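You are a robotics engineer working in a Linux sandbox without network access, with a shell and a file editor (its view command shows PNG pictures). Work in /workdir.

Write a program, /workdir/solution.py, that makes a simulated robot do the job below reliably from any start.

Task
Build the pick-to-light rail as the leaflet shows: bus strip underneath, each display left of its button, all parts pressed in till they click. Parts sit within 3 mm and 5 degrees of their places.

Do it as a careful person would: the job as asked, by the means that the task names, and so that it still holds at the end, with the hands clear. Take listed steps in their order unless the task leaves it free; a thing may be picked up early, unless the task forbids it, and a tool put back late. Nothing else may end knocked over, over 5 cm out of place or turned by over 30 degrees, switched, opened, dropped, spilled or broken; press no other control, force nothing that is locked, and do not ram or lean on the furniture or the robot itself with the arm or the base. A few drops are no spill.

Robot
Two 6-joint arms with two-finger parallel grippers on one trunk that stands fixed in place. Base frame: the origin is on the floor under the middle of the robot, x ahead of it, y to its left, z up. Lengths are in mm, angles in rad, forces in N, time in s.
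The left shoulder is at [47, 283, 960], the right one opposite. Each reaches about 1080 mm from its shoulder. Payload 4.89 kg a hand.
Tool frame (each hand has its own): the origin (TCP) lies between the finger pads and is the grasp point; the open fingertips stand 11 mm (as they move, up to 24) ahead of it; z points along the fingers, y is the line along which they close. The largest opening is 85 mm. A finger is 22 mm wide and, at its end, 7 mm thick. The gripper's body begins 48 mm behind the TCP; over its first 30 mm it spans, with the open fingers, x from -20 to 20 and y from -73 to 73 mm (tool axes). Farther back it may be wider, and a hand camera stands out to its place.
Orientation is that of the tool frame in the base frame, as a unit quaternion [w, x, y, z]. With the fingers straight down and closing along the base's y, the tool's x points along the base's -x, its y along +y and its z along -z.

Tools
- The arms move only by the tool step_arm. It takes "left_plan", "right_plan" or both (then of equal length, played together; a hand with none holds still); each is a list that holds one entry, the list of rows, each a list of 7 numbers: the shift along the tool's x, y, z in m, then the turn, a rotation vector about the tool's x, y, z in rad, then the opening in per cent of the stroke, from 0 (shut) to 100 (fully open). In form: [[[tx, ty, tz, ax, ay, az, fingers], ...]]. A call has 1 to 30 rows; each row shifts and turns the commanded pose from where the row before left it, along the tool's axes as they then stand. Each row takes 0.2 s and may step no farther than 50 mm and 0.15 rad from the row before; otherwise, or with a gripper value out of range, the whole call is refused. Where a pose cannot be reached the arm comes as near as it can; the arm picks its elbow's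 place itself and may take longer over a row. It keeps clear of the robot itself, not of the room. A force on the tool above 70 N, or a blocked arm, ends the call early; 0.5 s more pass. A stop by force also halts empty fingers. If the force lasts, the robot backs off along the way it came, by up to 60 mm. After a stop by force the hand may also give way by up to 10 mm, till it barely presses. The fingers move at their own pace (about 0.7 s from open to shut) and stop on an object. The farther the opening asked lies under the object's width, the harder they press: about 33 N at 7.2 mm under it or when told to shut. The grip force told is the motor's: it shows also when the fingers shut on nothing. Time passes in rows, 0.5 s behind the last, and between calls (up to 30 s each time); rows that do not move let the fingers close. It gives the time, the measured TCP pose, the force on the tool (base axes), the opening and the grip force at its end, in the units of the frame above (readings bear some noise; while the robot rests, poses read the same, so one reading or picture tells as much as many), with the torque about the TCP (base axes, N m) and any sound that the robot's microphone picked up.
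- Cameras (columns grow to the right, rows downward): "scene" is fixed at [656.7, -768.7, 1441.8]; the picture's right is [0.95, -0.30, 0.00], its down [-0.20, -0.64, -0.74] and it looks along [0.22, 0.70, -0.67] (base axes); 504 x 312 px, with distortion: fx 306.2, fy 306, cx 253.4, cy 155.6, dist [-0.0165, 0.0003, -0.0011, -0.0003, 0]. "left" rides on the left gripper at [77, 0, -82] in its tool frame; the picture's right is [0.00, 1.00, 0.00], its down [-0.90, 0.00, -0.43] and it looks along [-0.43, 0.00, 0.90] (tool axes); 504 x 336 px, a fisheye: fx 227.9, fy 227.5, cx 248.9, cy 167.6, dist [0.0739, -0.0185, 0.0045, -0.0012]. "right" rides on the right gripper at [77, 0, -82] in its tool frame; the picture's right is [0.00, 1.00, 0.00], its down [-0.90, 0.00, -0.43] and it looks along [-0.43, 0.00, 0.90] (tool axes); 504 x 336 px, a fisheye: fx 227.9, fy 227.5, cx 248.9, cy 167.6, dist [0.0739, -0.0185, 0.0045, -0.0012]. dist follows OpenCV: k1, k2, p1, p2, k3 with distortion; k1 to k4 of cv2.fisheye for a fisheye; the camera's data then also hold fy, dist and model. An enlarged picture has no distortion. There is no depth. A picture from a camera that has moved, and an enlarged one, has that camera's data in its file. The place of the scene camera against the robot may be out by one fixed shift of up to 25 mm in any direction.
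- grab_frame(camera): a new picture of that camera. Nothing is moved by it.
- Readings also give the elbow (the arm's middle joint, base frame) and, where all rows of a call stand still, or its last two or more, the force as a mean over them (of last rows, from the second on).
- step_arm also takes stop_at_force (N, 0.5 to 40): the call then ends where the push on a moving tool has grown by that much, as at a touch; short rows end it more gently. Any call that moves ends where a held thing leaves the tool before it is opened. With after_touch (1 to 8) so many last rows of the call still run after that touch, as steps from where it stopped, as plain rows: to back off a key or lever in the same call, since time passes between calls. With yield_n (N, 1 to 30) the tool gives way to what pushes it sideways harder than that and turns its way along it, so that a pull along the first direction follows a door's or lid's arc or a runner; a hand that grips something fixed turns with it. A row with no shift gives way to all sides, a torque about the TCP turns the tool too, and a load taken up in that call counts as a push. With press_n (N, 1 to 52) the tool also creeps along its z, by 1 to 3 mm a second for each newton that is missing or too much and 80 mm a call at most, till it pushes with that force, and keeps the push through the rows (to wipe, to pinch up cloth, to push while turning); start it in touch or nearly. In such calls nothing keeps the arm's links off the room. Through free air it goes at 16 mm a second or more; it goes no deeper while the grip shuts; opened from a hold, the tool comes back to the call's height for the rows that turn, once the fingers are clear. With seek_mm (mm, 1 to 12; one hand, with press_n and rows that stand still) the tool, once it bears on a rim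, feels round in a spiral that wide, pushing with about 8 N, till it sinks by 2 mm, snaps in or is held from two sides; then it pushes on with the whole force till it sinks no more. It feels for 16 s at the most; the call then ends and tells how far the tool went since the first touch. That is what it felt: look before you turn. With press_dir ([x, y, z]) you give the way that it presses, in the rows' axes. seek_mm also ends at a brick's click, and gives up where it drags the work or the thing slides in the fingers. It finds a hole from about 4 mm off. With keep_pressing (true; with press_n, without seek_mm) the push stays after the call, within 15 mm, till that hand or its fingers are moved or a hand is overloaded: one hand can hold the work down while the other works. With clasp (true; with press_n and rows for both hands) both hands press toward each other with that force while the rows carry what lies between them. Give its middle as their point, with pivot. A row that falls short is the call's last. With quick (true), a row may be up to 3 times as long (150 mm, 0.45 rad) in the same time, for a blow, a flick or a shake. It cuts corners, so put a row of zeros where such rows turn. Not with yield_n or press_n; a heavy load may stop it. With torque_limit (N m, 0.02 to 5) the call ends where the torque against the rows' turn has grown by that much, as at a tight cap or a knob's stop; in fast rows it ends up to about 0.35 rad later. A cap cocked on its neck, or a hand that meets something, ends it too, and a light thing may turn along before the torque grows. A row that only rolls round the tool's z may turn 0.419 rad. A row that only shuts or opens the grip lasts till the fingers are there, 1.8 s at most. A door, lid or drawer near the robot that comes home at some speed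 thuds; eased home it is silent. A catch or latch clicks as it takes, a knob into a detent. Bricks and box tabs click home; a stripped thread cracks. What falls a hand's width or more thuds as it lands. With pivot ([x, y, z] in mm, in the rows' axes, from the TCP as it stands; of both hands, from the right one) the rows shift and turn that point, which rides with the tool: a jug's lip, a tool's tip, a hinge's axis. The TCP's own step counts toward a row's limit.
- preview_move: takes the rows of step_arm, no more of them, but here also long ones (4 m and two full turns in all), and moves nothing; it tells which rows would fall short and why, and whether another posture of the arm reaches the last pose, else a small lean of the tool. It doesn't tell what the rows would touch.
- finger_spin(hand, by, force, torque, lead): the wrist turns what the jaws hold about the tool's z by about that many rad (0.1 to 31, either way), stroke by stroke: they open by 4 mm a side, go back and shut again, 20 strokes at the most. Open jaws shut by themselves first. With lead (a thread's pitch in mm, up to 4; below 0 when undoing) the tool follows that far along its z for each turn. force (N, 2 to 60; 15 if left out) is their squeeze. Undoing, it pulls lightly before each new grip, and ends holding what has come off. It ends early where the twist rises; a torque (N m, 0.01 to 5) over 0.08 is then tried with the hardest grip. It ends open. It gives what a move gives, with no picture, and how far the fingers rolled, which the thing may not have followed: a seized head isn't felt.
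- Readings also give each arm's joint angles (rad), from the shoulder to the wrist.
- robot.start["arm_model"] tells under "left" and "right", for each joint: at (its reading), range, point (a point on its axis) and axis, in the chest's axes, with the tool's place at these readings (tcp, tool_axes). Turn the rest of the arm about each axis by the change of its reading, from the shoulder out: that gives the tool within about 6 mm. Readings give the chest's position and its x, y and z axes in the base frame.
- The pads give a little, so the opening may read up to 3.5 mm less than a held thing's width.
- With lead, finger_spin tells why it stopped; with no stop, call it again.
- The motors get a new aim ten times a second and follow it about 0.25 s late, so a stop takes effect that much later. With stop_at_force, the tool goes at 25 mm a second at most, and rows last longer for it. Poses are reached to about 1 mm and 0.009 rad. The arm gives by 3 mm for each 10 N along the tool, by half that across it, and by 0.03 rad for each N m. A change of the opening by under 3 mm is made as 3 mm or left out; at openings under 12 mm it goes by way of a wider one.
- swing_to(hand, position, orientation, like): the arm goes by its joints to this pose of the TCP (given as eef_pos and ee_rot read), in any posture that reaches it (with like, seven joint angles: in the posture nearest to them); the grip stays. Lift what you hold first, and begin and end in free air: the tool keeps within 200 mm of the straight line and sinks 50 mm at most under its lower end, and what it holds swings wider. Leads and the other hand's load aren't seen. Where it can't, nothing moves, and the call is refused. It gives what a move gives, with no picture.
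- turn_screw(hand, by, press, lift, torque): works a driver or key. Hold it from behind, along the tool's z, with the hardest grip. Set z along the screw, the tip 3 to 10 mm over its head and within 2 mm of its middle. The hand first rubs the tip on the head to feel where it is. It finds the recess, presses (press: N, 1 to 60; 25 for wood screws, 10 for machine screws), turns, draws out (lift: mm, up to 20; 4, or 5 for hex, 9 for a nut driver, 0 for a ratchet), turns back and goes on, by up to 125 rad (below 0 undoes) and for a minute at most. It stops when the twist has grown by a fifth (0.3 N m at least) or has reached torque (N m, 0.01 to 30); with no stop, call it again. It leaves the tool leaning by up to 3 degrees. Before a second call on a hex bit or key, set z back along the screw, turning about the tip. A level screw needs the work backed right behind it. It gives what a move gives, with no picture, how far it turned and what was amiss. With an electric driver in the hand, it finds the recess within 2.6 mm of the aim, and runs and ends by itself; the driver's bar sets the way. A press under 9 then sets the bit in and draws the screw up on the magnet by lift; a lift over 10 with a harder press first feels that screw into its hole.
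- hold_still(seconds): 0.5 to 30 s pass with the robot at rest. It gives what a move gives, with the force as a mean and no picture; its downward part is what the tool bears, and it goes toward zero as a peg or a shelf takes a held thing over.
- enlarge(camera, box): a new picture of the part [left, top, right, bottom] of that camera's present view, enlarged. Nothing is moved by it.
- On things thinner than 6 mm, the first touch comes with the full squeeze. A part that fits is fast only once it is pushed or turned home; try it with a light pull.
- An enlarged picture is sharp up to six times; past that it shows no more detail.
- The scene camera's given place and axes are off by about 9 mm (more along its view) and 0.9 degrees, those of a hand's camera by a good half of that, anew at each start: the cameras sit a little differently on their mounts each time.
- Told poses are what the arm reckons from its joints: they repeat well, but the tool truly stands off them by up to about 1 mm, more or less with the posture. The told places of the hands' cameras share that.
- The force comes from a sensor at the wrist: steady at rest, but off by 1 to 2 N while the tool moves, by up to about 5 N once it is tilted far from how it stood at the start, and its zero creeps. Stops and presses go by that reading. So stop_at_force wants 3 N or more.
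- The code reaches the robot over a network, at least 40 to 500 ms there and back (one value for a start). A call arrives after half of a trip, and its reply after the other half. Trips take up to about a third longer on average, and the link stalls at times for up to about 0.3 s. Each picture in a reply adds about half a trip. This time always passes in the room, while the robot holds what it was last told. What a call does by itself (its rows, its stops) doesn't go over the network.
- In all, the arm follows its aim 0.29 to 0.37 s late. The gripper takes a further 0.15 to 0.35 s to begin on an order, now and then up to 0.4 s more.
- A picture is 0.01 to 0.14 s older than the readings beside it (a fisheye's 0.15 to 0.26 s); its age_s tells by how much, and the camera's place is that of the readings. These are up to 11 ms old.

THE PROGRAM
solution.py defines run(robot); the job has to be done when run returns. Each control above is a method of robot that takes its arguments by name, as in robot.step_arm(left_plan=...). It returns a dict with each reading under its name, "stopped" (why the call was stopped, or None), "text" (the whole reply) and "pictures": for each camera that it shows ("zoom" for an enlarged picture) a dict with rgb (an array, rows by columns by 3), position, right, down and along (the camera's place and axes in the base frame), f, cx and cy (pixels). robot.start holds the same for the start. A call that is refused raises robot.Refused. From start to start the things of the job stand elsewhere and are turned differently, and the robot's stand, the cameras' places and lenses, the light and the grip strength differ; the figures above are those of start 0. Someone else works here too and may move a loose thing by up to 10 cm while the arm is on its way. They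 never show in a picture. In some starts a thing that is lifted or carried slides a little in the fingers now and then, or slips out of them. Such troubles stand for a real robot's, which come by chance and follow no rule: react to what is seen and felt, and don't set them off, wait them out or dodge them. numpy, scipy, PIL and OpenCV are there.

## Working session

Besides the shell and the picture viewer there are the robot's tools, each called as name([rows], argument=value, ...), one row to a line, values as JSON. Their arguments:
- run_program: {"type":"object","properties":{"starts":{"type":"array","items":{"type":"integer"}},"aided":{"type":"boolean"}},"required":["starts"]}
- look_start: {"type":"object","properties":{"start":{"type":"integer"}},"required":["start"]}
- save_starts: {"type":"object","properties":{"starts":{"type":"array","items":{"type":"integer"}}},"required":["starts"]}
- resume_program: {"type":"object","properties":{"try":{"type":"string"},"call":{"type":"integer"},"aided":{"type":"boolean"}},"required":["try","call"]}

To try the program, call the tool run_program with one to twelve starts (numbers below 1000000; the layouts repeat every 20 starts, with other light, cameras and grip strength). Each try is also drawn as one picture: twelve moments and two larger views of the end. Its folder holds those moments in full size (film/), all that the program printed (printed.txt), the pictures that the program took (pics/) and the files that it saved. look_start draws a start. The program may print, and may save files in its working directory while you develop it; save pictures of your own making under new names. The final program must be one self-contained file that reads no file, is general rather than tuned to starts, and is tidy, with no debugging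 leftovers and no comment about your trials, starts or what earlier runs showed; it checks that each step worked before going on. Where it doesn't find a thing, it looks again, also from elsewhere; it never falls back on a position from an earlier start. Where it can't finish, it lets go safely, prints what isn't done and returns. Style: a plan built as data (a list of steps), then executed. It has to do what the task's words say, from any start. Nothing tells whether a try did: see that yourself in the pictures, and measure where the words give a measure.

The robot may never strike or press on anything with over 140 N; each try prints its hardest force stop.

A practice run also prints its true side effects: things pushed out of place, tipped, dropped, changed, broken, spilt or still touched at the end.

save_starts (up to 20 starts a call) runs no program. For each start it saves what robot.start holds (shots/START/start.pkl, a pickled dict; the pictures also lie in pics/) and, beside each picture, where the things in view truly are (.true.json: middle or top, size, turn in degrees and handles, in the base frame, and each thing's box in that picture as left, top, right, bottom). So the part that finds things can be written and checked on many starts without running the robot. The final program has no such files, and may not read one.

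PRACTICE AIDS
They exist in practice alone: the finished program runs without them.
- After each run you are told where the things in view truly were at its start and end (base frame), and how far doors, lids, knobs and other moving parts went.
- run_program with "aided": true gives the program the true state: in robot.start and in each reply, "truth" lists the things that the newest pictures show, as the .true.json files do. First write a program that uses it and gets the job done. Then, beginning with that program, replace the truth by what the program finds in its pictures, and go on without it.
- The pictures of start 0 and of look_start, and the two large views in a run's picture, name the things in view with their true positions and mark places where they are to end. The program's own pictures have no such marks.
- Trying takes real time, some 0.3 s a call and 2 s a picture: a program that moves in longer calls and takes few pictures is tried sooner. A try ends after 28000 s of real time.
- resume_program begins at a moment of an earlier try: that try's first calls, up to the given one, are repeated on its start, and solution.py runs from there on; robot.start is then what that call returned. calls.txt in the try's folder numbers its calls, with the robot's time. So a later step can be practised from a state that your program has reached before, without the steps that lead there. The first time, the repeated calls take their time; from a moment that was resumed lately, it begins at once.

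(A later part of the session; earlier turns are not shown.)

View /workdir/runs/002_start1/pics/000_scene.png

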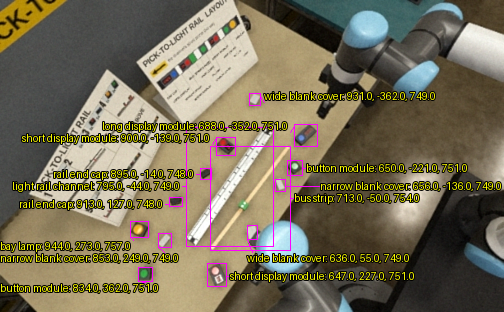

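```bash
cd /workdir; mkdir -p w; cat > w/sheet.py <<'E'
import sys
from PIL import Image, ImageDraw
def sheet(files,out,cols,scale=1.0,labels=None):
    ims=[Image.open(f).convert('RGB') if isinstance(f,str) else Image.fromarray(f) for f in files]
    ims=[i.resize((int(i.width*scale),int(i.height*scale)),Image.LANCZOS) for i in ims]
    w=max(i.width for i in ims);h=max(i.height for i in ims)
    rows=(len(ims)+cols-1)//cols
    S=Image.new('RGB',(w*cols,h*rows))
    d=ImageDraw.Draw(S)
    for k,i in enumerate(ims):
        S.paste(i,((k%cols)*w,(k//cols)*h))
        d.text(((k%cols)*w+3,(k//cols)*h+3),str(labels[k] if labels else k),fill=(255,255,0))
    S.save(out)
if __name__=='__main__':
    sheet(sys.argv[4:],sys.argv[1],int(sys.argv[2]),float(sys.argv[3]),[f.split('/')[-1] for f in sys.argv[4:]])
E
python3 -c "
import sys; sys.path.insert(0,'w')
from sheet import sheet
sheet([f'shots/{i}/pics/000_scene.png' for i in range(0,12)],'w/s0.png',3)
sheet([f'shots/{i}/pics/000_scene.png' for i in range(12,20)],'w/s1.png',3)
"
python3 - <<'E'
import json,pickle
for s in range(20):
    T={}
    for c in ['scene','left','right']:
        for t in json.load(open(f'shots/{s}/pics/000_{c}.true.json'))['things']:
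            T[(t['name'],tuple(t['centre']))]=t
    d=pickle.load(open(f'shots/{s}/start.pkl','rb'))
    print('==',s,d['left_eef_pos'],d['right_eef_pos'],d['chest position'],d['pictures']['scene']['position'], d['pictures']['left']['f'],d['pictures']['left']['rgb'].shape)
    for k in sorted(T):
        t=T[k]; print('   ',t['name'],t['centre'],t['size'],t['yaw'],t['tilt'],t['foot_top_z'],{a:b for a,b in t.items() if a not in('name','centre','size','yaw','tilt','foot_top_z','box')} or '')
E
```

```text
== 0 [683.4, 227.3, 986.2] [614.2, -387.8, 1030.5] [0.1, 0.1, 960.0] [ 656.7 -768.7 1441.8] 227.9 (336, 504, 3)
    bay lamp [914.0, 327.0, 757.0] [45.0, 40.0, 34.0] 162.0 0 [740.0, 774.0] 
    bus strip [734.0, 32.0, 754.0] [455.0, 28.0, 28.0] -90.0 0 [740.0, 768.0] 
    button module [674.0, 65.0, 751.0] [37.0, 40.0, 23.0] 119.0 0 [740.0, 763.0] 
    button module [1038.0, -46.0, 751.0] [37.0, 40.0, 23.0] -144.0 0 [740.0, 763.0] 
    light rail channel [843.0, -38.0, 749.0] [491.0, 40.0, 18.0] -84.0 0 [740.0, 758.0] 
    long display module [966.0, -358.0, 751.0] [83.0, 40.0, 23.0] -132.0 0 [740.0, 763.0] 
    narrow blank cover [871.0, 467.0, 749.0] [20.0, 40.0, 19.0] -136.0 0 [740.0, 759.0] 
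    narrow blank cover [948.0, 76.0, 749.0] [20.0, 40.0, 19.0] -71.0 0 [740.0, 759.0] 
    rail end cap [691.0, -260.0, 748.0] [15.0, 40.0, 23.0] 138.0 90 [740.0, 755.0] 
    rail end cap [954.0, 257.0, 748.0] [15.0, 40.0, 23.0] 86.0 90 [740.0, 755.0] 
    short display module [702.0, 324.0, 751.0] [57.0, 40.0, 23.0] -158.0 0 [740.0, 763.0] 
    short display module [785.0, -431.0, 751.0] [57.0, 40.0, 23.0] -56.0 0 [740.0, 763.0] 
    wide blank cover [835.0, 272.0, 749.0] [30.0, 40.0, 19.0] -31.0 0 [740.0, 759.0] 
    wide blank cover [963.0, -219.0, 749.0] [30.0, 40.0, 19.0] -3.0 0 [740.0, 759.0] 
== 1 [551.5, 100.2, 1044.9] [648.1, -328.5, 1055.9] [0.1, 0.1, 960.0] [ 582.9  156.8 1813.8] 227.9 (336, 504, 3)
    bay lamp [944.0, 273.0, 757.0] [45.0, 40.0, 34.0] -165.0 0 [740.0, 774.0] 
    bus strip [713.0, -50.0, 754.0] [455.0, 28.0, 28.0] -90.0 0 [740.0, 768.0] 
    button module [650.0, -221.0, 751.0] [37.0, 40.0, 23.0] 72.0 0 [740.0, 763.0] 
    button module [834.0, 362.0, 751.0] [37.0, 40.0, 23.0] -141.0 0 [740.0, 763.0] 
    light rail channel [795.0, -44.0, 749.0] [491.0, 40.0, 18.0] -86.0 0 [740.0, 758.0] 
    long display module [688.0, -352.0, 751.0] [83.0, 40.0, 23.0] 80.0 0 [740.0, 763.0] 
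    narrow blank cover [656.0, -136.0, 749.0] [20.0, 40.0, 19.0] 58.0 0 [740.0, 759.0] 
    narrow blank cover [853.0, 249.0, 749.0] [20.0, 40.0, 19.0] 180.0 0 [740.0, 759.0] 
    rail end cap [895.0, -14.0, 748.0] [15.0, 40.0, 23.0] -17.0 90 [740.0, 755.0] 
    rail end cap [913.0, 127.0, 748.0] [15.0, 40.0, 23.0] 139.0 90 [740.0, 755.0] 
    short display module [647.0, 227.0, 751.0] [57.0, 40.0, 23.0] -27.0 0 [740.0, 763.0] 
    short display module [900.0, -139.0, 751.0] [57.0, 40.0, 23.0] -3.0 0 [740.0, 763.0] 
    wide blank cover [636.0, 55.0, 749.0] [30.0, 40.0, 19.0] -130.0 0 [740.0, 759.0] 
    wide blank cover [931.0, -362.0, 749.0] [30.0, 40.0, 19.0] -171.0 0 [740.0, 759.0] 
== 2 [666.4, 321.2, 1062.9] [715.0, -362.0, 984.3] [0.1, 0.1, 959.8] [ 574.1 -157.2 1803.3] 227.9 (336, 504, 3)
    bay lamp [750.0, 349.0, 757.0] [45.0, 40.0, 34.0] -33.0 0 [740.0, 774.0] 
    bus strip [648.0, 25.0, 754.0] [455.0, 28.0, 28.0] 95.0 0 [740.0, 768.0] 
    button module [928.0, 214.0, 751.0] [37.0, 40.0, 23.0] -20.0 0 [740.0, 763.0] 
    button module [936.0, -225.0, 751.0] [37.0, 40.0, 23.0] -172.0 0 [740.0, 763.0] 
    light rail channel [812.0, 6.0, 749.0] [491.0, 40.0, 18.0] -91.0 0 [740.0, 758.0] 
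    long display module [675.0, -317.0, 751.0] [83.0, 40.0, 23.0] -77.0 0 [740.0, 763.0] 
    narrow blank cover [735.0, 181.0, 749.0] [20.0, 40.0, 19.0] 173.0 0 [740.0, 759.0] 
    narrow blank cover [889.0, 122.0, 749.0] [20.0, 40.0, 19.0] -30.0 0 [740.0, 759.0] 
    rail end cap [946.0, 111.0, 748.0] [15.0, 40.0, 23.0] -72.0 90 [740.0, 755.0] 
    rail end cap [961.0, -101.0, 748.0] [15.0, 40.0, 23.0] 159.0 90 [740.0, 755.0] 
    short display module [667.0, 386.0, 751.0] [57.0, 40.0, 23.0] 22.0 0 [740.0, 763.0] 
    short display module [727.0, -60.0, 751.0] [57.0, 40.0, 23.0] -6.0 0 [740.0, 763.0] 
    wide blank cover [882.0, -120.0, 749.0] [30.0, 40.0, 19.0] 57.0 0 [740.0, 759.0] 
    wide blank cover [914.0, 294.0, 749.0] [30.0, 40.0, 19.0] -3.0 0 [740.0, 759.0] 
== 3 [554.7, 218.9, 1025.3] [580.0, -211.7, 1080.0] [0.0, 0.1, 960.1] [ 401.7  706.7 1629.4] 227.9 (336, 504, 3)
    bay lamp [650.0, 203.0, 757.0] [45.0, 40.0, 34.0] -11.0 0 [740.0, 774.0] 
    bus strip [728.0, 145.0, 754.0] [455.0, 28.0, 28.0] -87.0 0 [740.0, 768.0] 
    button module [651.0, -72.0, 751.0] [37.0, 40.0, 23.0] -87.0 0 [740.0, 763.0] 
    button module [877.0, 344.0, 751.0] [37.0, 40.0, 23.0] 6.0 0 [740.0, 763.0] 
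    light rail channel [813.0, 200.0, 749.0] [491.0, 40.0, 18.0] -90.0 0 [740.0, 758.0] 
    long display module [670.0, -244.0, 751.0] [83.0, 40.0, 23.0] 86.0 0 [740.0, 763.0] 
    narrow blank cover [666.0, 527.0, 749.0] [20.0, 40.0, 19.0] 121.0 0 [740.0, 759.0] 
    narrow blank cover [948.0, 311.0, 749.0] [20.0, 40.0, 19.0] -143.0 0 [740.0, 759.0] 
    rail end cap [918.0, 160.0, 748.0] [15.0, 40.0, 23.0] -170.0 90 [740.0, 755.0] 
    rail end cap [989.0, 530.0, 748.0] [15.0, 40.0, 23.0] -179.0 90 [740.0, 755.0] 
    short display module [902.0, 437.0, 751.0] [57.0, 40.0, 23.0] -98.0 0 [740.0, 763.0] 
    short display module [936.0, -198.0, 751.0] [57.0, 40.0, 23.0] 124.0 0 [740.0, 763.0] 
    wide blank cover [813.0, 599.0, 749.0] [30.0, 40.0, 19.0] -125.0 0 [740.0, 759.0] 
    wide blank cover [944.0, 88.0, 749.0] [30.0, 40.0, 19.0] -15.0 0 [740.0, 759.0] 
== 4 [559.4, 36.3, 1043.1] [578.4, -437.7, 1029.4] [-0.0, 0.0, 960.1] [ 565.5  438.2 1673.2] 227.9 (336, 504, 3)
    bay lamp [952.0, 161.0, 757.0] [45.0, 40.0, 34.0] -168.0 0 [740.0, 774.0] 
    bus strip [626.0, -112.0, 754.0] [455.0, 28.0, 28.0] -91.0 0 [740.0, 768.0] 
    button module [715.0, 65.0, 751.0] [37.0, 40.0, 23.0] -23.0 0 [740.0, 763.0] 
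    button module [947.0, -291.0, 751.0] [37.0, 40.0, 23.0] 6.0 0 [740.0, 763.0] 
    light rail channel [826.0, -111.0, 749.0] [491.0, 40.0, 18.0] -91.0 0 [740.0, 758.0] 
    long display module [841.0, -552.0, 751.0] [83.0, 40.0, 23.0] -126.0 0 [740.0, 763.0] 
    narrow blank cover [758.0, -235.0, 749.0] [20.0, 40.0, 19.0] 12.0 0 [740.0, 759.0] 
    narrow blank cover [758.0, -66.0, 749.0] [20.0, 40.0, 19.0] 147.0 0 [740.0, 759.0] 
    rail end cap [712.0, -221.0, 748.0] [15.0, 40.0, 23.0] -1.0 90 [740.0, 755.0] 
    rail end cap [878.0, 372.0, 748.0] [15.0, 40.0, 23.0] 142.0 90 [740.0, 755.0] 
    short display module [828.0, 214.0, 751.0] [57.0, 40.0, 23.0] -90.0 0 [740.0, 763.0] 
    short display module [964.0, -518.0, 751.0] [57.0, 40.0, 23.0] -158.0 0 [740.0, 763.0] 
    wide blank cover [758.0, -498.0, 749.0] [30.0, 40.0, 19.0] 31.0 0 [740.0, 759.0] 
    wide blank cover [923.0, 288.0, 749.0] [30.0, 40.0, 19.0] 94.0 0 [740.0, 759.0] 
== 5 [540.2, 148.6, 1072.6] [538.0, -324.2, 1078.9] [-0.1, 0.1, 959.8] [ 351.  -666.3 1890.8] 227.9 (336, 504, 3)
    bay lamp [925.0, 384.0, 757.0] [45.0, 40.0, 34.0] -32.0 0 [740.0, 774.0] 
    bus strip [663.0, -23.0, 754.0] [455.0, 28.0, 28.0] -85.0 0 [740.0, 768.0] 
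    button module [641.0, -351.0, 751.0] [37.0, 40.0, 23.0] -113.0 0 [740.0, 763.0] 
    button module [815.0, 439.0, 751.0] [37.0, 40.0, 23.0] -94.0 0 [740.0, 763.0] 
    light rail channel [796.0, -28.0, 749.0] [491.0, 40.0, 18.0] -86.0 0 [740.0, 758.0] 
    long display module [899.0, -344.0, 751.0] [83.0, 40.0, 23.0] 67.0 0 [740.0, 763.0] 
    narrow blank cover [985.0, -283.0, 749.0] [20.0, 40.0, 19.0] 172.0 0 [740.0, 759.0] 
    narrow blank cover [1064.0, 81.0, 749.0] [20.0, 40.0, 19.0] 107.0 0 [740.0, 759.0] 
    rail end cap [742.0, -375.0, 748.0] [15.0, 40.0, 23.0] 169.0 90 [740.0, 755.0] 
    rail end cap [948.0, 289.0, 748.0] [15.0, 40.0, 23.0] 139.0 90 [740.0, 755.0] 
    short display module [787.0, 304.0, 751.0] [57.0, 40.0, 23.0] -54.0 0 [740.0, 763.0] 
    short display module [906.0, -143.0, 751.0] [57.0, 40.0, 23.0] -144.0 0 [740.0, 763.0] 
    wide blank cover [708.0, 390.0, 749.0] [30.0, 40.0, 19.0] 16.0 0 [740.0, 759.0] 
    wide blank cover [886.0, -257.0, 749.0] [30.0, 40.0, 19.0] -7.0 0 [740.0, 759.0] 
== 6 [627.7, 195.2, 1014.0] [632.0, -372.0, 982.9] [-0.1, 0.1, 960.0] [ 398.   679.7 1895.5] 227.9 (336, 504, 3)
    bay lamp [636.0, 243.0, 757.0] [45.0, 40.0, 34.0] -63.0 0 [740.0, 774.0] 
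    bus strip [714.0, 79.0, 754.0] [455.0, 28.0, 28.0] -93.0 0 [740.0, 768.0] 
    button module [682.0, -361.0, 751.0] [37.0, 40.0, 23.0] 141.0 0 [740.0, 763.0] 
    button module [840.0, 265.0, 751.0] [37.0, 40.0, 23.0] 176.0 0 [740.0, 763.0] 
    light rail channel [812.0, -26.0, 749.0] [491.0, 40.0, 18.0] -89.0 0 [740.0, 758.0] 
    long display module [964.0, -329.0, 751.0] [83.0, 40.0, 23.0] -16.0 0 [740.0, 763.0] 
    narrow blank cover [799.0, 389.0, 749.0] [20.0, 40.0, 19.0] 66.0 0 [740.0, 759.0] 
    narrow blank cover [884.0, -124.0, 749.0] [20.0, 40.0, 19.0] -100.0 0 [740.0, 759.0] 
    rail end cap [911.0, 69.0, 748.0] [15.0, 40.0, 23.0] 117.0 90 [740.0, 755.0] 
    rail end cap [935.0, 5.0, 748.0] [15.0, 40.0, 23.0] -141.0 90 [740.0, 755.0] 
    short display module [762.0, -347.0, 751.0] [57.0, 40.0, 23.0] 52.0 0 [740.0, 763.0] 
    short display module [964.0, 331.0, 751.0] [57.0, 40.0, 23.0] -46.0 0 [740.0, 763.0] 
    wide blank cover [708.0, -191.0, 749.0] [30.0, 40.0, 19.0] -17.0 0 [740.0, 759.0] 
    wide blank cover [962.0, 162.0, 749.0] [30.0, 40.0, 19.0] 116.0 0 [740.0, 759.0] 
== 7 [650.1, 335.7, 1050.3] [596.3, -190.0, 1029.8] [0.0, -0.0, 959.9] [ 531.2  104.2 1869.9] 227.9 (336, 504, 3)
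    bay lamp [932.0, 304.0, 757.0] [45.0, 40.0, 34.0] -165.0 0 [740.0, 774.0] 
    bus strip [615.0, 120.0, 754.0] [455.0, 28.0, 28.0] 93.0 0 [740.0, 768.0] 
    button module [717.0, 57.0, 751.0] [37.0, 40.0, 23.0] -110.0 0 [740.0, 763.0] 
    button module [867.0, -228.0, 751.0] [37.0, 40.0, 23.0] -70.0 0 [740.0, 763.0] 
    light rail channel [822.0, 266.0, 749.0] [491.0, 40.0, 18.0] -85.0 0 [740.0, 758.0] 
    long display module [748.0, -339.0, 751.0] [83.0, 40.0, 23.0] 143.0 0 [740.0, 763.0] 
    narrow blank cover [952.0, 28.0, 749.0] [20.0, 40.0, 19.0] -6.0 0 [740.0, 759.0] 
    narrow blank cover [967.0, 108.0, 749.0] [20.0, 40.0, 19.0] 79.0 0 [740.0, 759.0] 
    rail end cap [723.0, -8.0, 748.0] [15.0, 40.0, 23.0] 115.0 90 [740.0, 755.0] 
    rail end cap [738.0, 526.0, 748.0] [15.0, 40.0, 23.0] 169.0 90 [740.0, 755.0] 
    short display module [705.0, -131.0, 751.0] [57.0, 40.0, 23.0] 73.0 0 [740.0, 763.0] 
    short display module [708.0, 366.0, 751.0] [57.0, 40.0, 23.0] 40.0 0 [740.0, 763.0] 
    wide blank cover [630.0, -159.0, 749.0] [30.0, 40.0, 19.0] 52.0 0 [740.0, 759.0] 
    wide blank cover [896.0, 448.0, 749.0] [30.0, 40.0, 19.0] 176.0 0 [740.0, 759.0] 
== 8 [529.7, 269.8, 1056.5] [699.7, -306.0, 980.7] [0.0, 0.1, 959.9] [ 460.   576.4 1621.7] 227.9 (336, 504, 3)
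    bay lamp [777.0, 498.0, 757.0] [45.0, 40.0, 34.0] 146.0 0 [740.0, 774.0] 
    bus strip [724.0, 111.0, 754.0] [455.0, 28.0, 28.0] -94.0 0 [740.0, 768.0] 
    button module [637.0, -78.0, 751.0] [37.0, 40.0, 23.0] 124.0 0 [740.0, 763.0] 
    button module [833.0, 329.0, 751.0] [37.0, 40.0, 23.0] -130.0 0 [740.0, 763.0] 
    light rail channel [800.0, 41.0, 749.0] [491.0, 40.0, 18.0] -89.0 0 [740.0, 758.0] 
    long display module [879.0, -53.0, 751.0] [83.0, 40.0, 23.0] 105.0 0 [740.0, 763.0] 
    narrow blank cover [837.0, -281.0, 749.0] [20.0, 40.0, 19.0] -2.0 0 [740.0, 759.0] 
    narrow blank cover [983.0, 391.0, 749.0] [20.0, 40.0, 19.0] -77.0 0 [740.0, 759.0] 
    rail end cap [618.0, 199.0, 748.0] [15.0, 40.0, 23.0] 62.0 90 [740.0, 755.0] 
    rail end cap [901.0, 171.0, 748.0] [15.0, 40.0, 23.0] 3.0 90 [740.0, 755.0] 
    short display module [679.0, 446.0, 751.0] [57.0, 40.0, 23.0] -164.0 0 [740.0, 763.0] 
    short display module [947.0, -185.0, 751.0] [57.0, 40.0, 23.0] -180.0 0 [740.0, 763.0] 
    wide blank cover [962.0, -64.0, 749.0] [30.0, 40.0, 19.0] 127.0 0 [740.0, 759.0] 
    wide blank cover [979.0, 59.0, 749.0] [30.0, 40.0, 19.0] -16.0 0 [740.0, 759.0] 
== 9 [543.6, 134.2, 1070.0] [682.0, -376.0, 1066.8] [-0.0, -0.3, 959.9] [ 357.7  640.8 1376.5] 227.9 (336, 504, 3)
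    bay lamp [639.0, 287.0, 757.0] [45.0, 40.0, 34.0] -131.0 0 [740.0, 774.0] 
    bus strip [713.0, 50.0, 754.0] [455.0, 28.0, 28.0] -90.0 0 [740.0, 768.0] 
    button module [647.0, -398.0, 751.0] [37.0, 40.0, 23.0] 19.0 0 [740.0, 763.0] 
    button module [820.0, 366.0, 751.0] [37.0, 40.0, 23.0] -33.0 0 [740.0, 763.0] 
    light rail channel [828.0, 2.0, 749.0] [491.0, 40.0, 18.0] -94.0 0 [740.0, 758.0] 
    long display module [945.0, -395.0, 751.0] [83.0, 40.0, 23.0] 44.0 0 [740.0, 763.0] 
    narrow blank cover [758.0, -17.0, 749.0] [20.0, 40.0, 19.0] -165.0 0 [740.0, 759.0] 
    narrow blank cover [890.0, 387.0, 749.0] [20.0, 40.0, 19.0] -167.0 0 [740.0, 759.0] 
    rail end cap [663.0, -186.0, 748.0] [15.0, 40.0, 23.0] 7.0 90 [740.0, 755.0] 
    rail end cap [967.0, 326.0, 748.0] [15.0, 40.0, 23.0] -176.0 90 [740.0, 755.0] 
    short display module [955.0, 176.0, 751.0] [57.0, 40.0, 23.0] 158.0 0 [740.0, 763.0] 
    short display module [956.0, -102.0, 751.0] [57.0, 40.0, 23.0] 100.0 0 [740.0, 763.0] 
    wide blank cover [912.0, 4.0, 749.0] [30.0, 40.0, 19.0] 160.0 0 [740.0, 759.0] 
    wide blank cover [950.0, -297.0, 749.0] [30.0, 40.0, 19.0] -111.0 0 [740.0, 759.0] 
== 10 [672.5, 275.2, 980.4] [570.9, -180.1, 1028.3] [-0.2, -0.1, 960.0] [ 503.   786.5 1525.1] 227.9 (336, 504, 3)
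    bay lamp [664.0, 296.0, 757.0] [45.0, 40.0, 34.0] -89.0 0 [740.0, 774.0] 
    bus strip [719.0, 97.0, 754.0] [455.0, 28.0, 28.0] -90.0 0 [740.0, 768.0] 
    button module [645.0, 116.0, 751.0] [37.0, 40.0, 23.0] 108.0 0 [740.0, 763.0] 
    button module [650.0, 206.0, 751.0] [37.0, 40.0, 23.0] 30.0 0 [740.0, 763.0] 
    light rail channel [781.0, 116.0, 749.0] [491.0, 40.0, 18.0] -88.0 0 [740.0, 758.0] 
    long display module [700.0, -271.0, 751.0] [83.0, 40.0, 23.0] -169.0 0 [740.0, 763.0] 
    narrow blank cover [865.0, 516.0, 749.0] [20.0, 40.0, 19.0] -44.0 0 [740.0, 759.0] 
    narrow blank cover [928.0, 236.0, 749.0] [20.0, 40.0, 19.0] 89.0 0 [740.0, 759.0] 
    rail end cap [817.0, -185.0, 748.0] [15.0, 40.0, 23.0] 98.0 90 [740.0, 755.0] 
    rail end cap [906.0, 73.0, 748.0] [15.0, 40.0, 23.0] 124.0 90 [740.0, 755.0] 
    short display module [785.0, 426.0, 751.0] [57.0, 40.0, 23.0] -124.0 0 [740.0, 763.0] 
    short display module [968.0, -129.0, 751.0] [57.0, 40.0, 23.0] -53.0 0 [740.0, 763.0] 
    wide blank cover [857.0, 9.0, 749.0] [30.0, 40.0, 19.0] -58.0 0 [740.0, 759.0] 
    wide blank cover [926.0, 418.0, 749.0] [30.0, 40.0, 19.0] 168.0 0 [740.0, 759.0] 
== 11 [546.4, 125.1, 1067.7] [548.7, -357.0, 1074.2] [-0.0, -0.0, 959.9] [ 425.   655.  1406.9] 227.9 (336, 504, 3)
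    bay lamp [714.0, 340.0, 757.0] [45.0, 40.0, 34.0] -178.0 0 [740.0, 774.0] 
    bus strip [758.0, 28.0, 754.0] [455.0, 28.0, 28.0] -93.0 0 [740.0, 768.0] 
    button module [941.0, 246.0, 751.0] [37.0, 40.0, 23.0] -10.0 0 [740.0, 763.0] 
    button module [1026.0, -211.0, 751.0] [37.0, 40.0, 23.0] 171.0 0 [740.0, 763.0] 
    light rail channel [832.0, 22.0, 749.0] [491.0, 40.0, 18.0] -91.0 0 [740.0, 758.0] 
    long display module [867.0, -352.0, 751.0] [83.0, 40.0, 23.0] -44.0 0 [740.0, 763.0] 
    narrow blank cover [923.0, -145.0, 749.0] [20.0, 40.0, 19.0] 97.0 0 [740.0, 759.0] 
    narrow blank cover [981.0, 53.0, 749.0] [20.0, 40.0, 19.0] -102.0 0 [740.0, 759.0] 
    rail end cap [920.0, 156.0, 748.0] [15.0, 40.0, 23.0] 46.0 90 [740.0, 755.0] 
    rail end cap [1010.0, 186.0, 748.0] [15.0, 40.0, 23.0] 1.0 90 [740.0, 755.0] 
    short display module [683.0, 49.0, 751.0] [57.0, 40.0, 23.0] -75.0 0 [740.0, 763.0] 
    short display module [751.0, -390.0, 751.0] [57.0, 40.0, 23.0] 0.0 0 [740.0, 763.0] 
    wide blank cover [948.0, -440.0, 749.0] [30.0, 40.0, 19.0] 34.0 0 [740.0, 759.0] 
    wide blank cover [963.0, -30.0, 749.0] [30.0, 40.0, 19.0] -169.0 0 [740.0, 759.0] 
== 12 [577.9, 314.3, 1035.9] [653.8, -201.1, 1011.9] [0.2, -0.0, 959.8] [  50.4 -907.2 2024.4] 227.9 (336, 504, 3)
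    bay lamp [717.0, 226.0, 757.0] [45.0, 40.0, 34.0] 155.0 0 [740.0, 774.0] 
    bus strip [797.0, 127.0, 754.0] [455.0, 28.0, 28.0] 88.0 0 [740.0, 768.0] 
    button module [800.0, -145.0, 751.0] [37.0, 40.0, 23.0] 0.0 0 [740.0, 763.0] 
    button module [837.0, 522.0, 751.0] [37.0, 40.0, 23.0] 136.0 0 [740.0, 763.0] 
    light rail channel [873.0, 194.0, 749.0] [491.0, 40.0, 18.0] -90.0 0 [740.0, 758.0] 
    long display module [741.0, -275.0, 751.0] [83.0, 40.0, 23.0] 105.0 0 [740.0, 763.0] 
    narrow blank cover [954.0, 241.0, 749.0] [20.0, 40.0, 19.0] 80.0 0 [740.0, 759.0] 
    narrow blank cover [999.0, -184.0, 749.0] [20.0, 40.0, 19.0] 178.0 0 [740.0, 759.0] 
    rail end cap [732.0, 348.0, 748.0] [15.0, 40.0, 23.0] 58.0 90 [740.0, 755.0] 
    rail end cap [834.0, -248.0, 748.0] [15.0, 40.0, 23.0] -126.0 90 [740.0, 755.0] 
    short display module [710.0, -69.0, 751.0] [57.0, 40.0, 23.0] -103.0 0 [740.0, 763.0] 
    short display module [754.0, 472.0, 751.0] [57.0, 40.0, 23.0] 121.0 0 [740.0, 763.0] 
    wide blank cover [864.0, -141.0, 749.0] [30.0, 40.0, 19.0] -137.0 0 [740.0, 759.0] 
    wide blank cover [1007.0, 431.0, 749.0] [30.0, 40.0, 19.0] 97.0 0 [740.0, 759.0] 
== 13 [535.4, 165.5, 1084.2] [605.7, -287.2, 983.4] [0.0, -0.0, 960.1] [ 158.8  904.6 1551.8] 227.9 (336, 504, 3)
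    bay lamp [660.0, 218.0, 757.0] [45.0, 40.0, 34.0] -79.0 0 [740.0, 774.0] 
    bus strip [733.0, 36.0, 754.0] [455.0, 28.0, 28.0] -92.0 0 [740.0, 768.0] 
    button module [703.0, -326.0, 751.0] [37.0, 40.0, 23.0] -159.0 0 [740.0, 763.0] 
    button module [771.0, 365.0, 751.0] [37.0, 40.0, 23.0] 123.0 0 [740.0, 763.0] 
    light rail channel [806.0, -58.0, 749.0] [491.0, 40.0, 18.0] -90.0 0 [740.0, 758.0] 
    long display module [708.0, -414.0, 751.0] [83.0, 40.0, 23.0] -55.0 0 [740.0, 763.0] 
    narrow blank cover [643.0, -112.0, 749.0] [20.0, 40.0, 19.0] -9.0 0 [740.0, 759.0] 
    narrow blank cover [647.0, 60.0, 749.0] [20.0, 40.0, 19.0] -60.0 0 [740.0, 759.0] 
    rail end cap [933.0, 51.0, 748.0] [15.0, 40.0, 23.0] -149.0 90 [740.0, 755.0] 
    rail end cap [1016.0, -240.0, 748.0] [15.0, 40.0, 23.0] 106.0 90 [740.0, 755.0] 
    short display module [899.0, -142.0, 751.0] [57.0, 40.0, 23.0] -78.0 0 [740.0, 763.0] 
    short display module [987.0, 166.0, 751.0] [57.0, 40.0, 23.0] 107.0 0 [740.0, 763.0] 
    wide blank cover [940.0, -37.0, 749.0] [30.0, 40.0, 19.0] 146.0 0 [740.0, 759.0] 
    wide blank cover [948.0, -216.0, 749.0] [30.0, 40.0, 19.0] -71.0 0 [740.0, 759.0] 
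== 14 [510.9, 231.4, 1081.1] [607.9, -174.3, 985.8] [0.1, 0.0, 960.0] [ 396.   768.5 1419.1] 227.9 (336, 504, 3)
    bay lamp [816.0, 510.0, 757.0] [45.0, 40.0, 34.0] 150.0 0 [740.0, 774.0] 
    bus strip [707.0, 74.0, 754.0] [455.0, 28.0, 28.0] -93.0 0 [740.0, 768.0] 
    button module [802.0, -186.0, 751.0] [37.0, 40.0, 23.0] -69.0 0 [740.0, 763.0] 
    button module [899.0, 264.0, 751.0] [37.0, 40.0, 23.0] 101.0 0 [740.0, 763.0] 
    light rail channel [795.0, 140.0, 749.0] [491.0, 40.0, 18.0] -95.0 0 [740.0, 758.0] 
    long display module [776.0, -340.0, 751.0] [83.0, 40.0, 23.0] -116.0 0 [740.0, 763.0] 
    narrow blank cover [632.0, 57.0, 749.0] [20.0, 40.0, 19.0] 47.0 0 [740.0, 759.0] 
    narrow blank cover [640.0, 469.0, 749.0] [20.0, 40.0, 19.0] 132.0 0 [740.0, 759.0] 
    rail end cap [947.0, 378.0, 748.0] [15.0, 40.0, 23.0] -19.0 90 [740.0, 755.0] 
    rail end cap [961.0, -234.0, 748.0] [15.0, 40.0, 23.0] -57.0 90 [740.0, 755.0] 
    short display module [681.0, -239.0, 751.0] [57.0, 40.0, 23.0] -54.0 0 [740.0, 763.0] 
    short display module [975.0, 194.0, 751.0] [57.0, 40.0, 23.0] -13.0 0 [740.0, 763.0] 
    wide blank cover [890.0, 126.0, 749.0] [30.0, 40.0, 19.0] -179.0 0 [740.0, 759.0] 
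    wide blank cover [1000.0, 23.0, 749.0] [30.0, 40.0, 19.0] -107.0 0 [740.0, 759.0] 
== 15 [661.6, 416.8, 1027.7] [542.0, -142.6, 1075.7] [0.0, -0.1, 960.0] [ 379.7  120.5 1862.7] 227.9 (336, 504, 3)
    bay lamp [646.0, 432.0, 757.0] [45.0, 40.0, 34.0] -5.0 0 [740.0, 774.0] 
    bus strip [678.0, 99.0, 754.0] [455.0, 28.0, 28.0] 105.0 0 [740.0, 768.0] 
    button module [766.0, -214.0, 751.0] [37.0, 40.0, 23.0] 108.0 0 [740.0, 763.0] 
    button module [953.0, 111.0, 751.0] [37.0, 40.0, 23.0] 157.0 0 [740.0, 763.0] 
    light rail channel [805.0, 149.0, 749.0] [491.0, 40.0, 18.0] 86.0 0 [740.0, 758.0] 
    long display module [858.0, -168.0, 751.0] [83.0, 40.0, 23.0] 119.0 0 [740.0, 763.0] 
    narrow blank cover [828.0, -342.0, 749.0] [20.0, 40.0, 19.0] 35.0 0 [740.0, 759.0] 
    narrow blank cover [890.0, 378.0, 749.0] [20.0, 40.0, 19.0] -78.0 0 [740.0, 759.0] 
    rail end cap [807.0, 456.0, 748.0] [15.0, 40.0, 23.0] -137.0 90 [740.0, 755.0] 
    rail end cap [891.0, -254.0, 748.0] [15.0, 40.0, 23.0] -136.0 90 [740.0, 755.0] 
    short display module [721.0, 540.0, 751.0] [57.0, 40.0, 23.0] 179.0 0 [740.0, 763.0] 
    short display module [894.0, -7.0, 751.0] [57.0, 40.0, 23.0] 41.0 0 [740.0, 763.0] 
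    wide blank cover [656.0, -181.0, 749.0] [30.0, 40.0, 19.0] -52.0 0 [740.0, 759.0] 
    wide blank cover [952.0, -109.0, 749.0] [30.0, 40.0, 19.0] -163.0 0 [740.0, 759.0] 
== 16 [559.8, 30.6, 1082.1] [564.6, -422.8, 1068.7] [0.0, -0.1, 960.1] [ 516.9 -790.9 1500.1] 227.9 (336, 504, 3)
    bay lamp [747.0, 271.0, 757.0] [45.0, 40.0, 34.0] -4.0 0 [740.0, 774.0] 
    bus strip [717.0, -98.0, 754.0] [455.0, 28.0, 28.0] -98.0 0 [740.0, 768.0] 
    button module [688.0, -445.0, 751.0] [37.0, 40.0, 23.0] -66.0 0 [740.0, 763.0] 
    button module [967.0, 60.0, 751.0] [37.0, 40.0, 23.0] 131.0 0 [740.0, 763.0] 
    light rail channel [859.0, -138.0, 749.0] [491.0, 40.0, 18.0] -89.0 0 [740.0, 758.0] 
    long display module [757.0, -477.0, 751.0] [83.0, 40.0, 23.0] 80.0 0 [740.0, 763.0] 
    narrow blank cover [797.0, -263.0, 749.0] [20.0, 40.0, 19.0] 24.0 0 [740.0, 759.0] 
    narrow blank cover [888.0, 158.0, 749.0] [20.0, 40.0, 19.0] -6.0 0 [740.0, 759.0] 
    rail end cap [803.0, 204.0, 748.0] [15.0, 40.0, 23.0] -110.0 90 [740.0, 755.0] 
    rail end cap [847.0, -460.0, 748.0] [15.0, 40.0, 23.0] 50.0 90 [740.0, 755.0] 
    short display module [821.0, 287.0, 751.0] [57.0, 40.0, 23.0] 131.0 0 [740.0, 763.0] 
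    short display module [924.0, -474.0, 751.0] [57.0, 40.0, 23.0] -26.0 0 [740.0, 763.0] 
    wide blank cover [794.0, -60.0, 749.0] [30.0, 40.0, 19.0] 177.0 0 [740.0, 759.0] 
    wide blank cover [993.0, -400.0, 749.0] [30.0, 40.0, 19.0] 78.0 0 [740.0, 759.0] 
== 17 [707.4, 302.1, 1023.4] [638.6, -249.4, 985.1] [-0.0, 0.0, 960.1] [  89.9 1080.7 2215.7] 227.9 (336, 504, 3)
    bay lamp [659.0, 336.0, 757.0] [45.0, 40.0, 34.0] 177.0 0 [740.0, 774.0] 
    bus strip [713.0, 100.0, 754.0] [455.0, 28.0, 28.0] -90.0 0 [740.0, 768.0] 
    button module [738.0, 429.0, 751.0] [37.0, 40.0, 23.0] 45.0 0 [740.0, 763.0] 
    button module [979.0, -7.0, 751.0] [37.0, 40.0, 23.0] -24.0 0 [740.0, 763.0] 
    light rail channel [817.0, 99.0, 749.0] [491.0, 40.0, 18.0] -80.0 0 [740.0, 758.0] 
    long display module [884.0, -265.0, 751.0] [83.0, 40.0, 23.0] -136.0 0 [740.0, 763.0] 
    narrow blank cover [862.0, 452.0, 749.0] [20.0, 40.0, 19.0] 168.0 0 [740.0, 759.0] 
    narrow blank cover [930.0, -79.0, 749.0] [20.0, 40.0, 19.0] 42.0 0 [740.0, 759.0] 
    rail end cap [801.0, -191.0, 748.0] [15.0, 40.0, 23.0] -85.0 90 [740.0, 755.0] 
    rail end cap [920.0, 190.0, 748.0] [15.0, 40.0, 23.0] 49.0 90 [740.0, 755.0] 
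    short display module [640.0, -30.0, 751.0] [57.0, 40.0, 23.0] 135.0 0 [740.0, 763.0] 
    short display module [652.0, 242.0, 751.0] [57.0, 40.0, 23.0] -41.0 0 [740.0, 763.0] 
    wide blank cover [923.0, 328.0, 749.0] [30.0, 40.0, 19.0] 42.0 0 [740.0, 759.0] 
    wide blank cover [967.0, 127.0, 749.0] [30.0, 40.0, 19.0] -155.0 0 [740.0, 759.0] 
== 18 [528.5, 187.4, 1067.6] [685.4, -334.1, 1061.0] [0.0, -0.1, 960.0] [ 507.7  599.  1606. ] 227.9 (336, 504, 3)
    bay lamp [629.0, 63.0, 757.0] [45.0, 40.0, 34.0] -100.0 0 [740.0, 774.0] 
    bus strip [719.0, -29.0, 754.0] [455.0, 28.0, 28.0] -90.0 0 [740.0, 768.0] 
    button module [885.0, 35.0, 751.0] [37.0, 40.0, 23.0] -125.0 0 [740.0, 763.0] 
    button module [944.0, -405.0, 751.0] [37.0, 40.0, 23.0] -146.0 0 [740.0, 763.0] 
    light rail channel [791.0, -4.0, 749.0] [491.0, 40.0, 18.0] -87.0 0 [740.0, 758.0] 
    long display module [666.0, -169.0, 751.0] [83.0, 40.0, 23.0] 90.0 0 [740.0, 763.0] 
    narrow blank cover [823.0, 320.0, 749.0] [20.0, 40.0, 19.0] 179.0 0 [740.0, 759.0] 
    narrow blank cover [986.0, 99.0, 749.0] [20.0, 40.0, 19.0] 23.0 0 [740.0, 759.0] 
    rail end cap [750.0, -365.0, 748.0] [15.0, 40.0, 23.0] 145.0 90 [740.0, 755.0] 
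    rail end cap [883.0, 142.0, 748.0] [15.0, 40.0, 23.0] 39.0 90 [740.0, 755.0] 
    short display module [663.0, 245.0, 751.0] [57.0, 40.0, 23.0] 151.0 0 [740.0, 763.0] 
    short display module [983.0, -301.0, 751.0] [57.0, 40.0, 23.0] 171.0 0 [740.0, 763.0] 
    wide blank cover [854.0, -308.0, 749.0] [30.0, 40.0, 19.0] 175.0 0 [740.0, 759.0] 
    wide blank cover [940.0, -154.0, 749.0] [30.0, 40.0, 19.0] -5.0 0 [740.0, 759.0] 
== 19 [580.0, 147.5, 1030.2] [565.0, -263.7, 1049.0] [-0.1, -0.2, 960.1] [ 340.9  659.  1439.1] 227.9 (336, 504, 3)
    bay lamp [619.0, 179.0, 757.0] [45.0, 40.0, 34.0] -119.0 0 [740.0, 774.0] 
    bus strip [724.0, 129.0, 754.0] [455.0, 28.0, 28.0] 81.0 0 [740.0, 768.0] 
    button module [893.0, -33.0, 751.0] [37.0, 40.0, 23.0] -74.0 0 [740.0, 763.0] 
    button module [927.0, 350.0, 751.0] [37.0, 40.0, 23.0] -135.0 0 [740.0, 763.0] 
    light rail channel [813.0, 50.0, 749.0] [491.0, 40.0, 18.0] -90.0 0 [740.0, 758.0] 
    long display module [827.0, -337.0, 751.0] [83.0, 40.0, 23.0] 39.0 0 [740.0, 763.0] 
    narrow blank cover [915.0, 92.0, 749.0] [20.0, 40.0, 19.0] 68.0 0 [740.0, 759.0] 
    narrow blank cover [970.0, -68.0, 749.0] [20.0, 40.0, 19.0] 67.0 0 [740.0, 759.0] 
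    rail end cap [647.0, -182.0, 748.0] [15.0, 40.0, 23.0] 26.0 90 [740.0, 755.0] 
    rail end cap [988.0, 168.0, 748.0] [15.0, 40.0, 23.0] 118.0 90 [740.0, 755.0] 
    short display module [889.0, 508.0, 751.0] [57.0, 40.0, 23.0] 45.0 0 [740.0, 763.0] 
    short display module [945.0, -228.0, 751.0] [57.0, 40.0, 23.0] -153.0 0 [740.0, 763.0] 
    wide blank cover [787.0, 421.0, 749.0] [30.0, 40.0, 19.0] -150.0 0 [740.0, 759.0] 
    wide blank cover [924.0, -367.0, 749.0] [30.0, 40.0, 19.0] -44.0 0 [740.0, 759.0] 
```

View /workdir/w/s0.png

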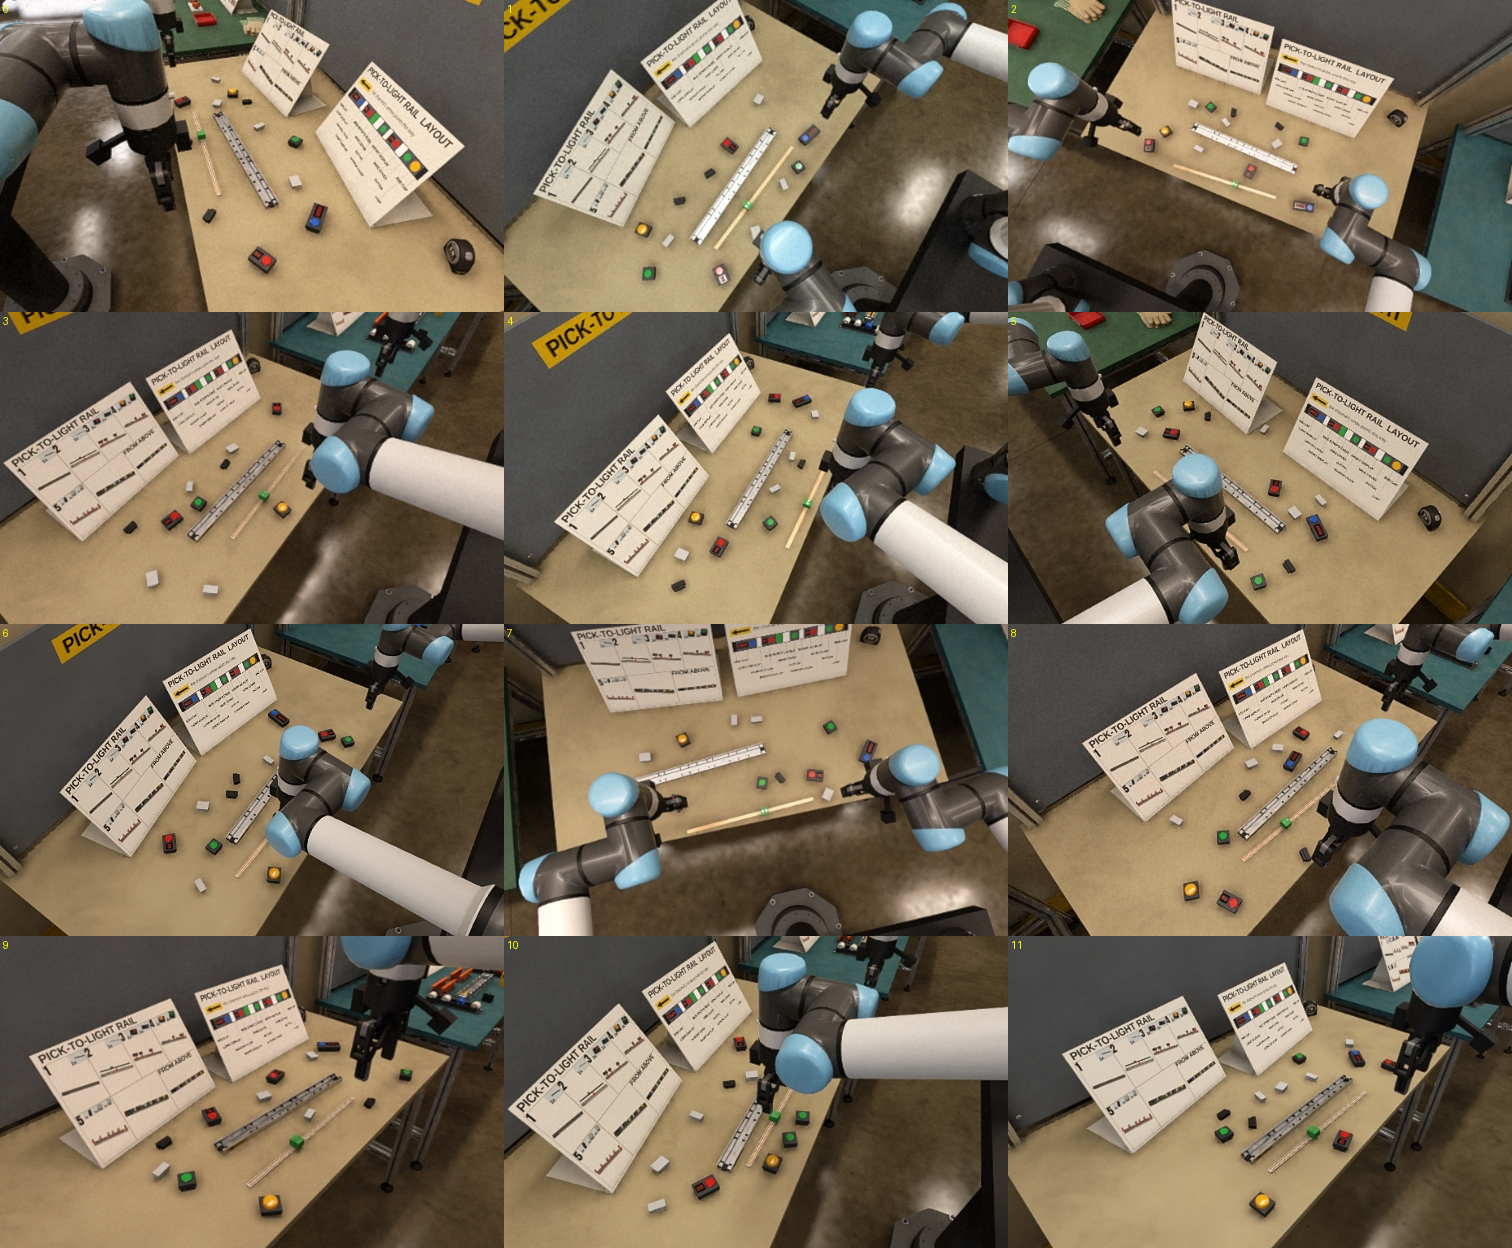

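View /workdir/w/s1.png

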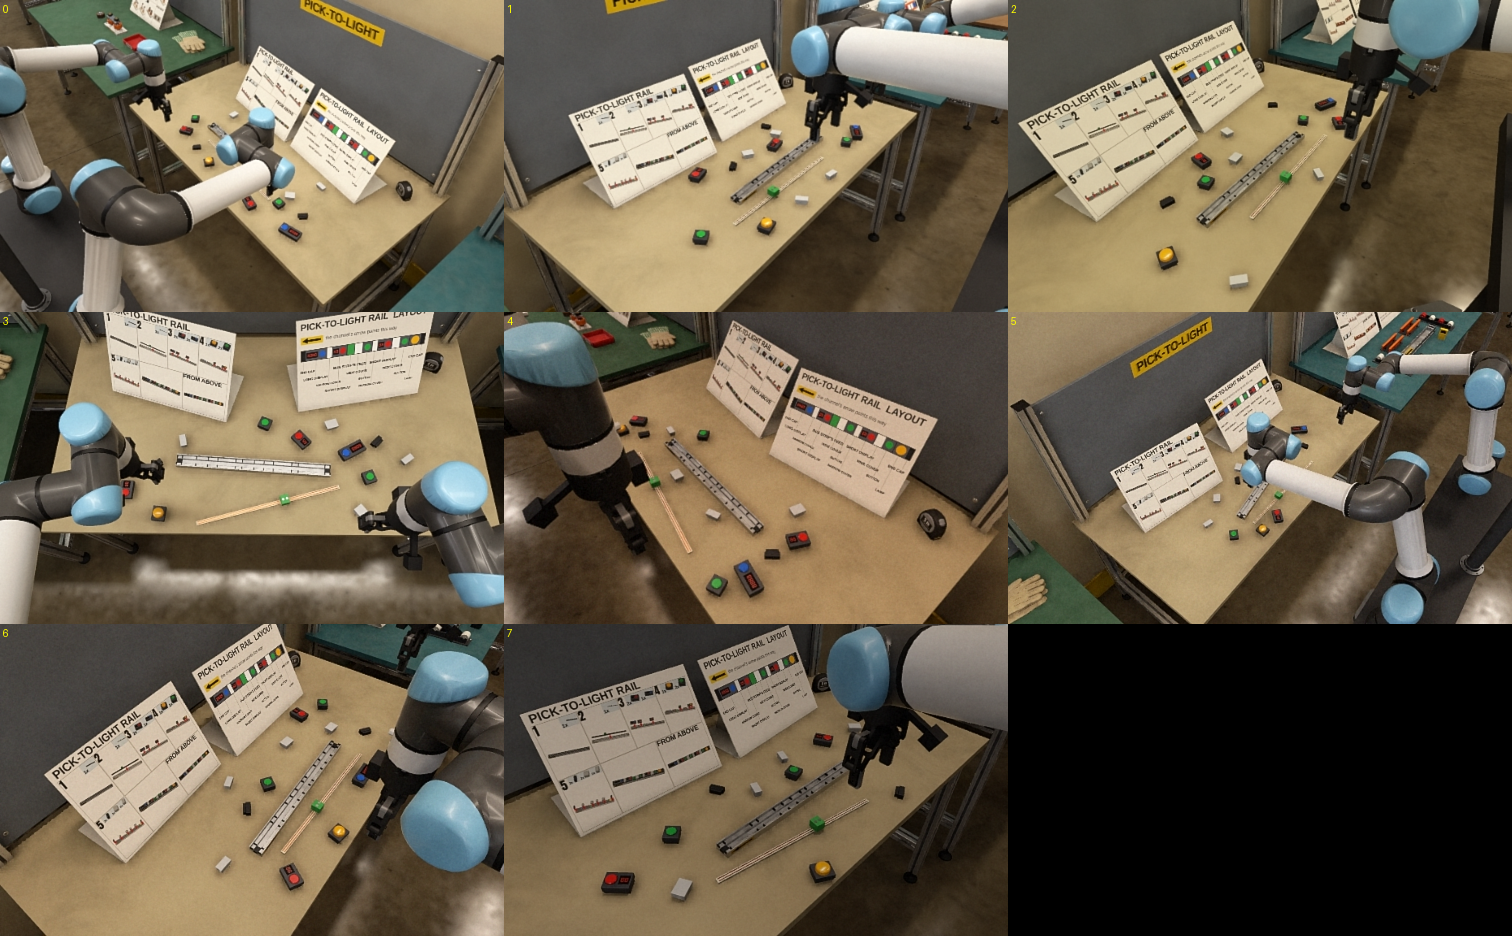

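```bash
cd /workdir; cat > solution.py <<'E'
import numpy as np
from PIL import Image
def run(robot):
    def z(cam,box,name):
        r=robot.enlarge(camera=cam,box=box)
        p=r['pictures']['zoom']
        print(name,{k:(v.shape if k=='rgb' else v) for k,v in p.items()}, r['text'])
        Image.fromarray(p['rgb']).save(name+'.png')
    z('scene',[10,30,205,215],'leafA')
    z('scene',[190,0,325,115],'leafB')
    z('scene',[15,55,100,130],'leafA1')
    z('scene',[85,40,190,120],'leafA2')
    z('scene',[45,120,130,210],'leafA3')
    z('scene',[100,100,205,180],'leafA4')
    z('scene',[205,170,305,235],'rail')
E
```

```text
(no output)
```

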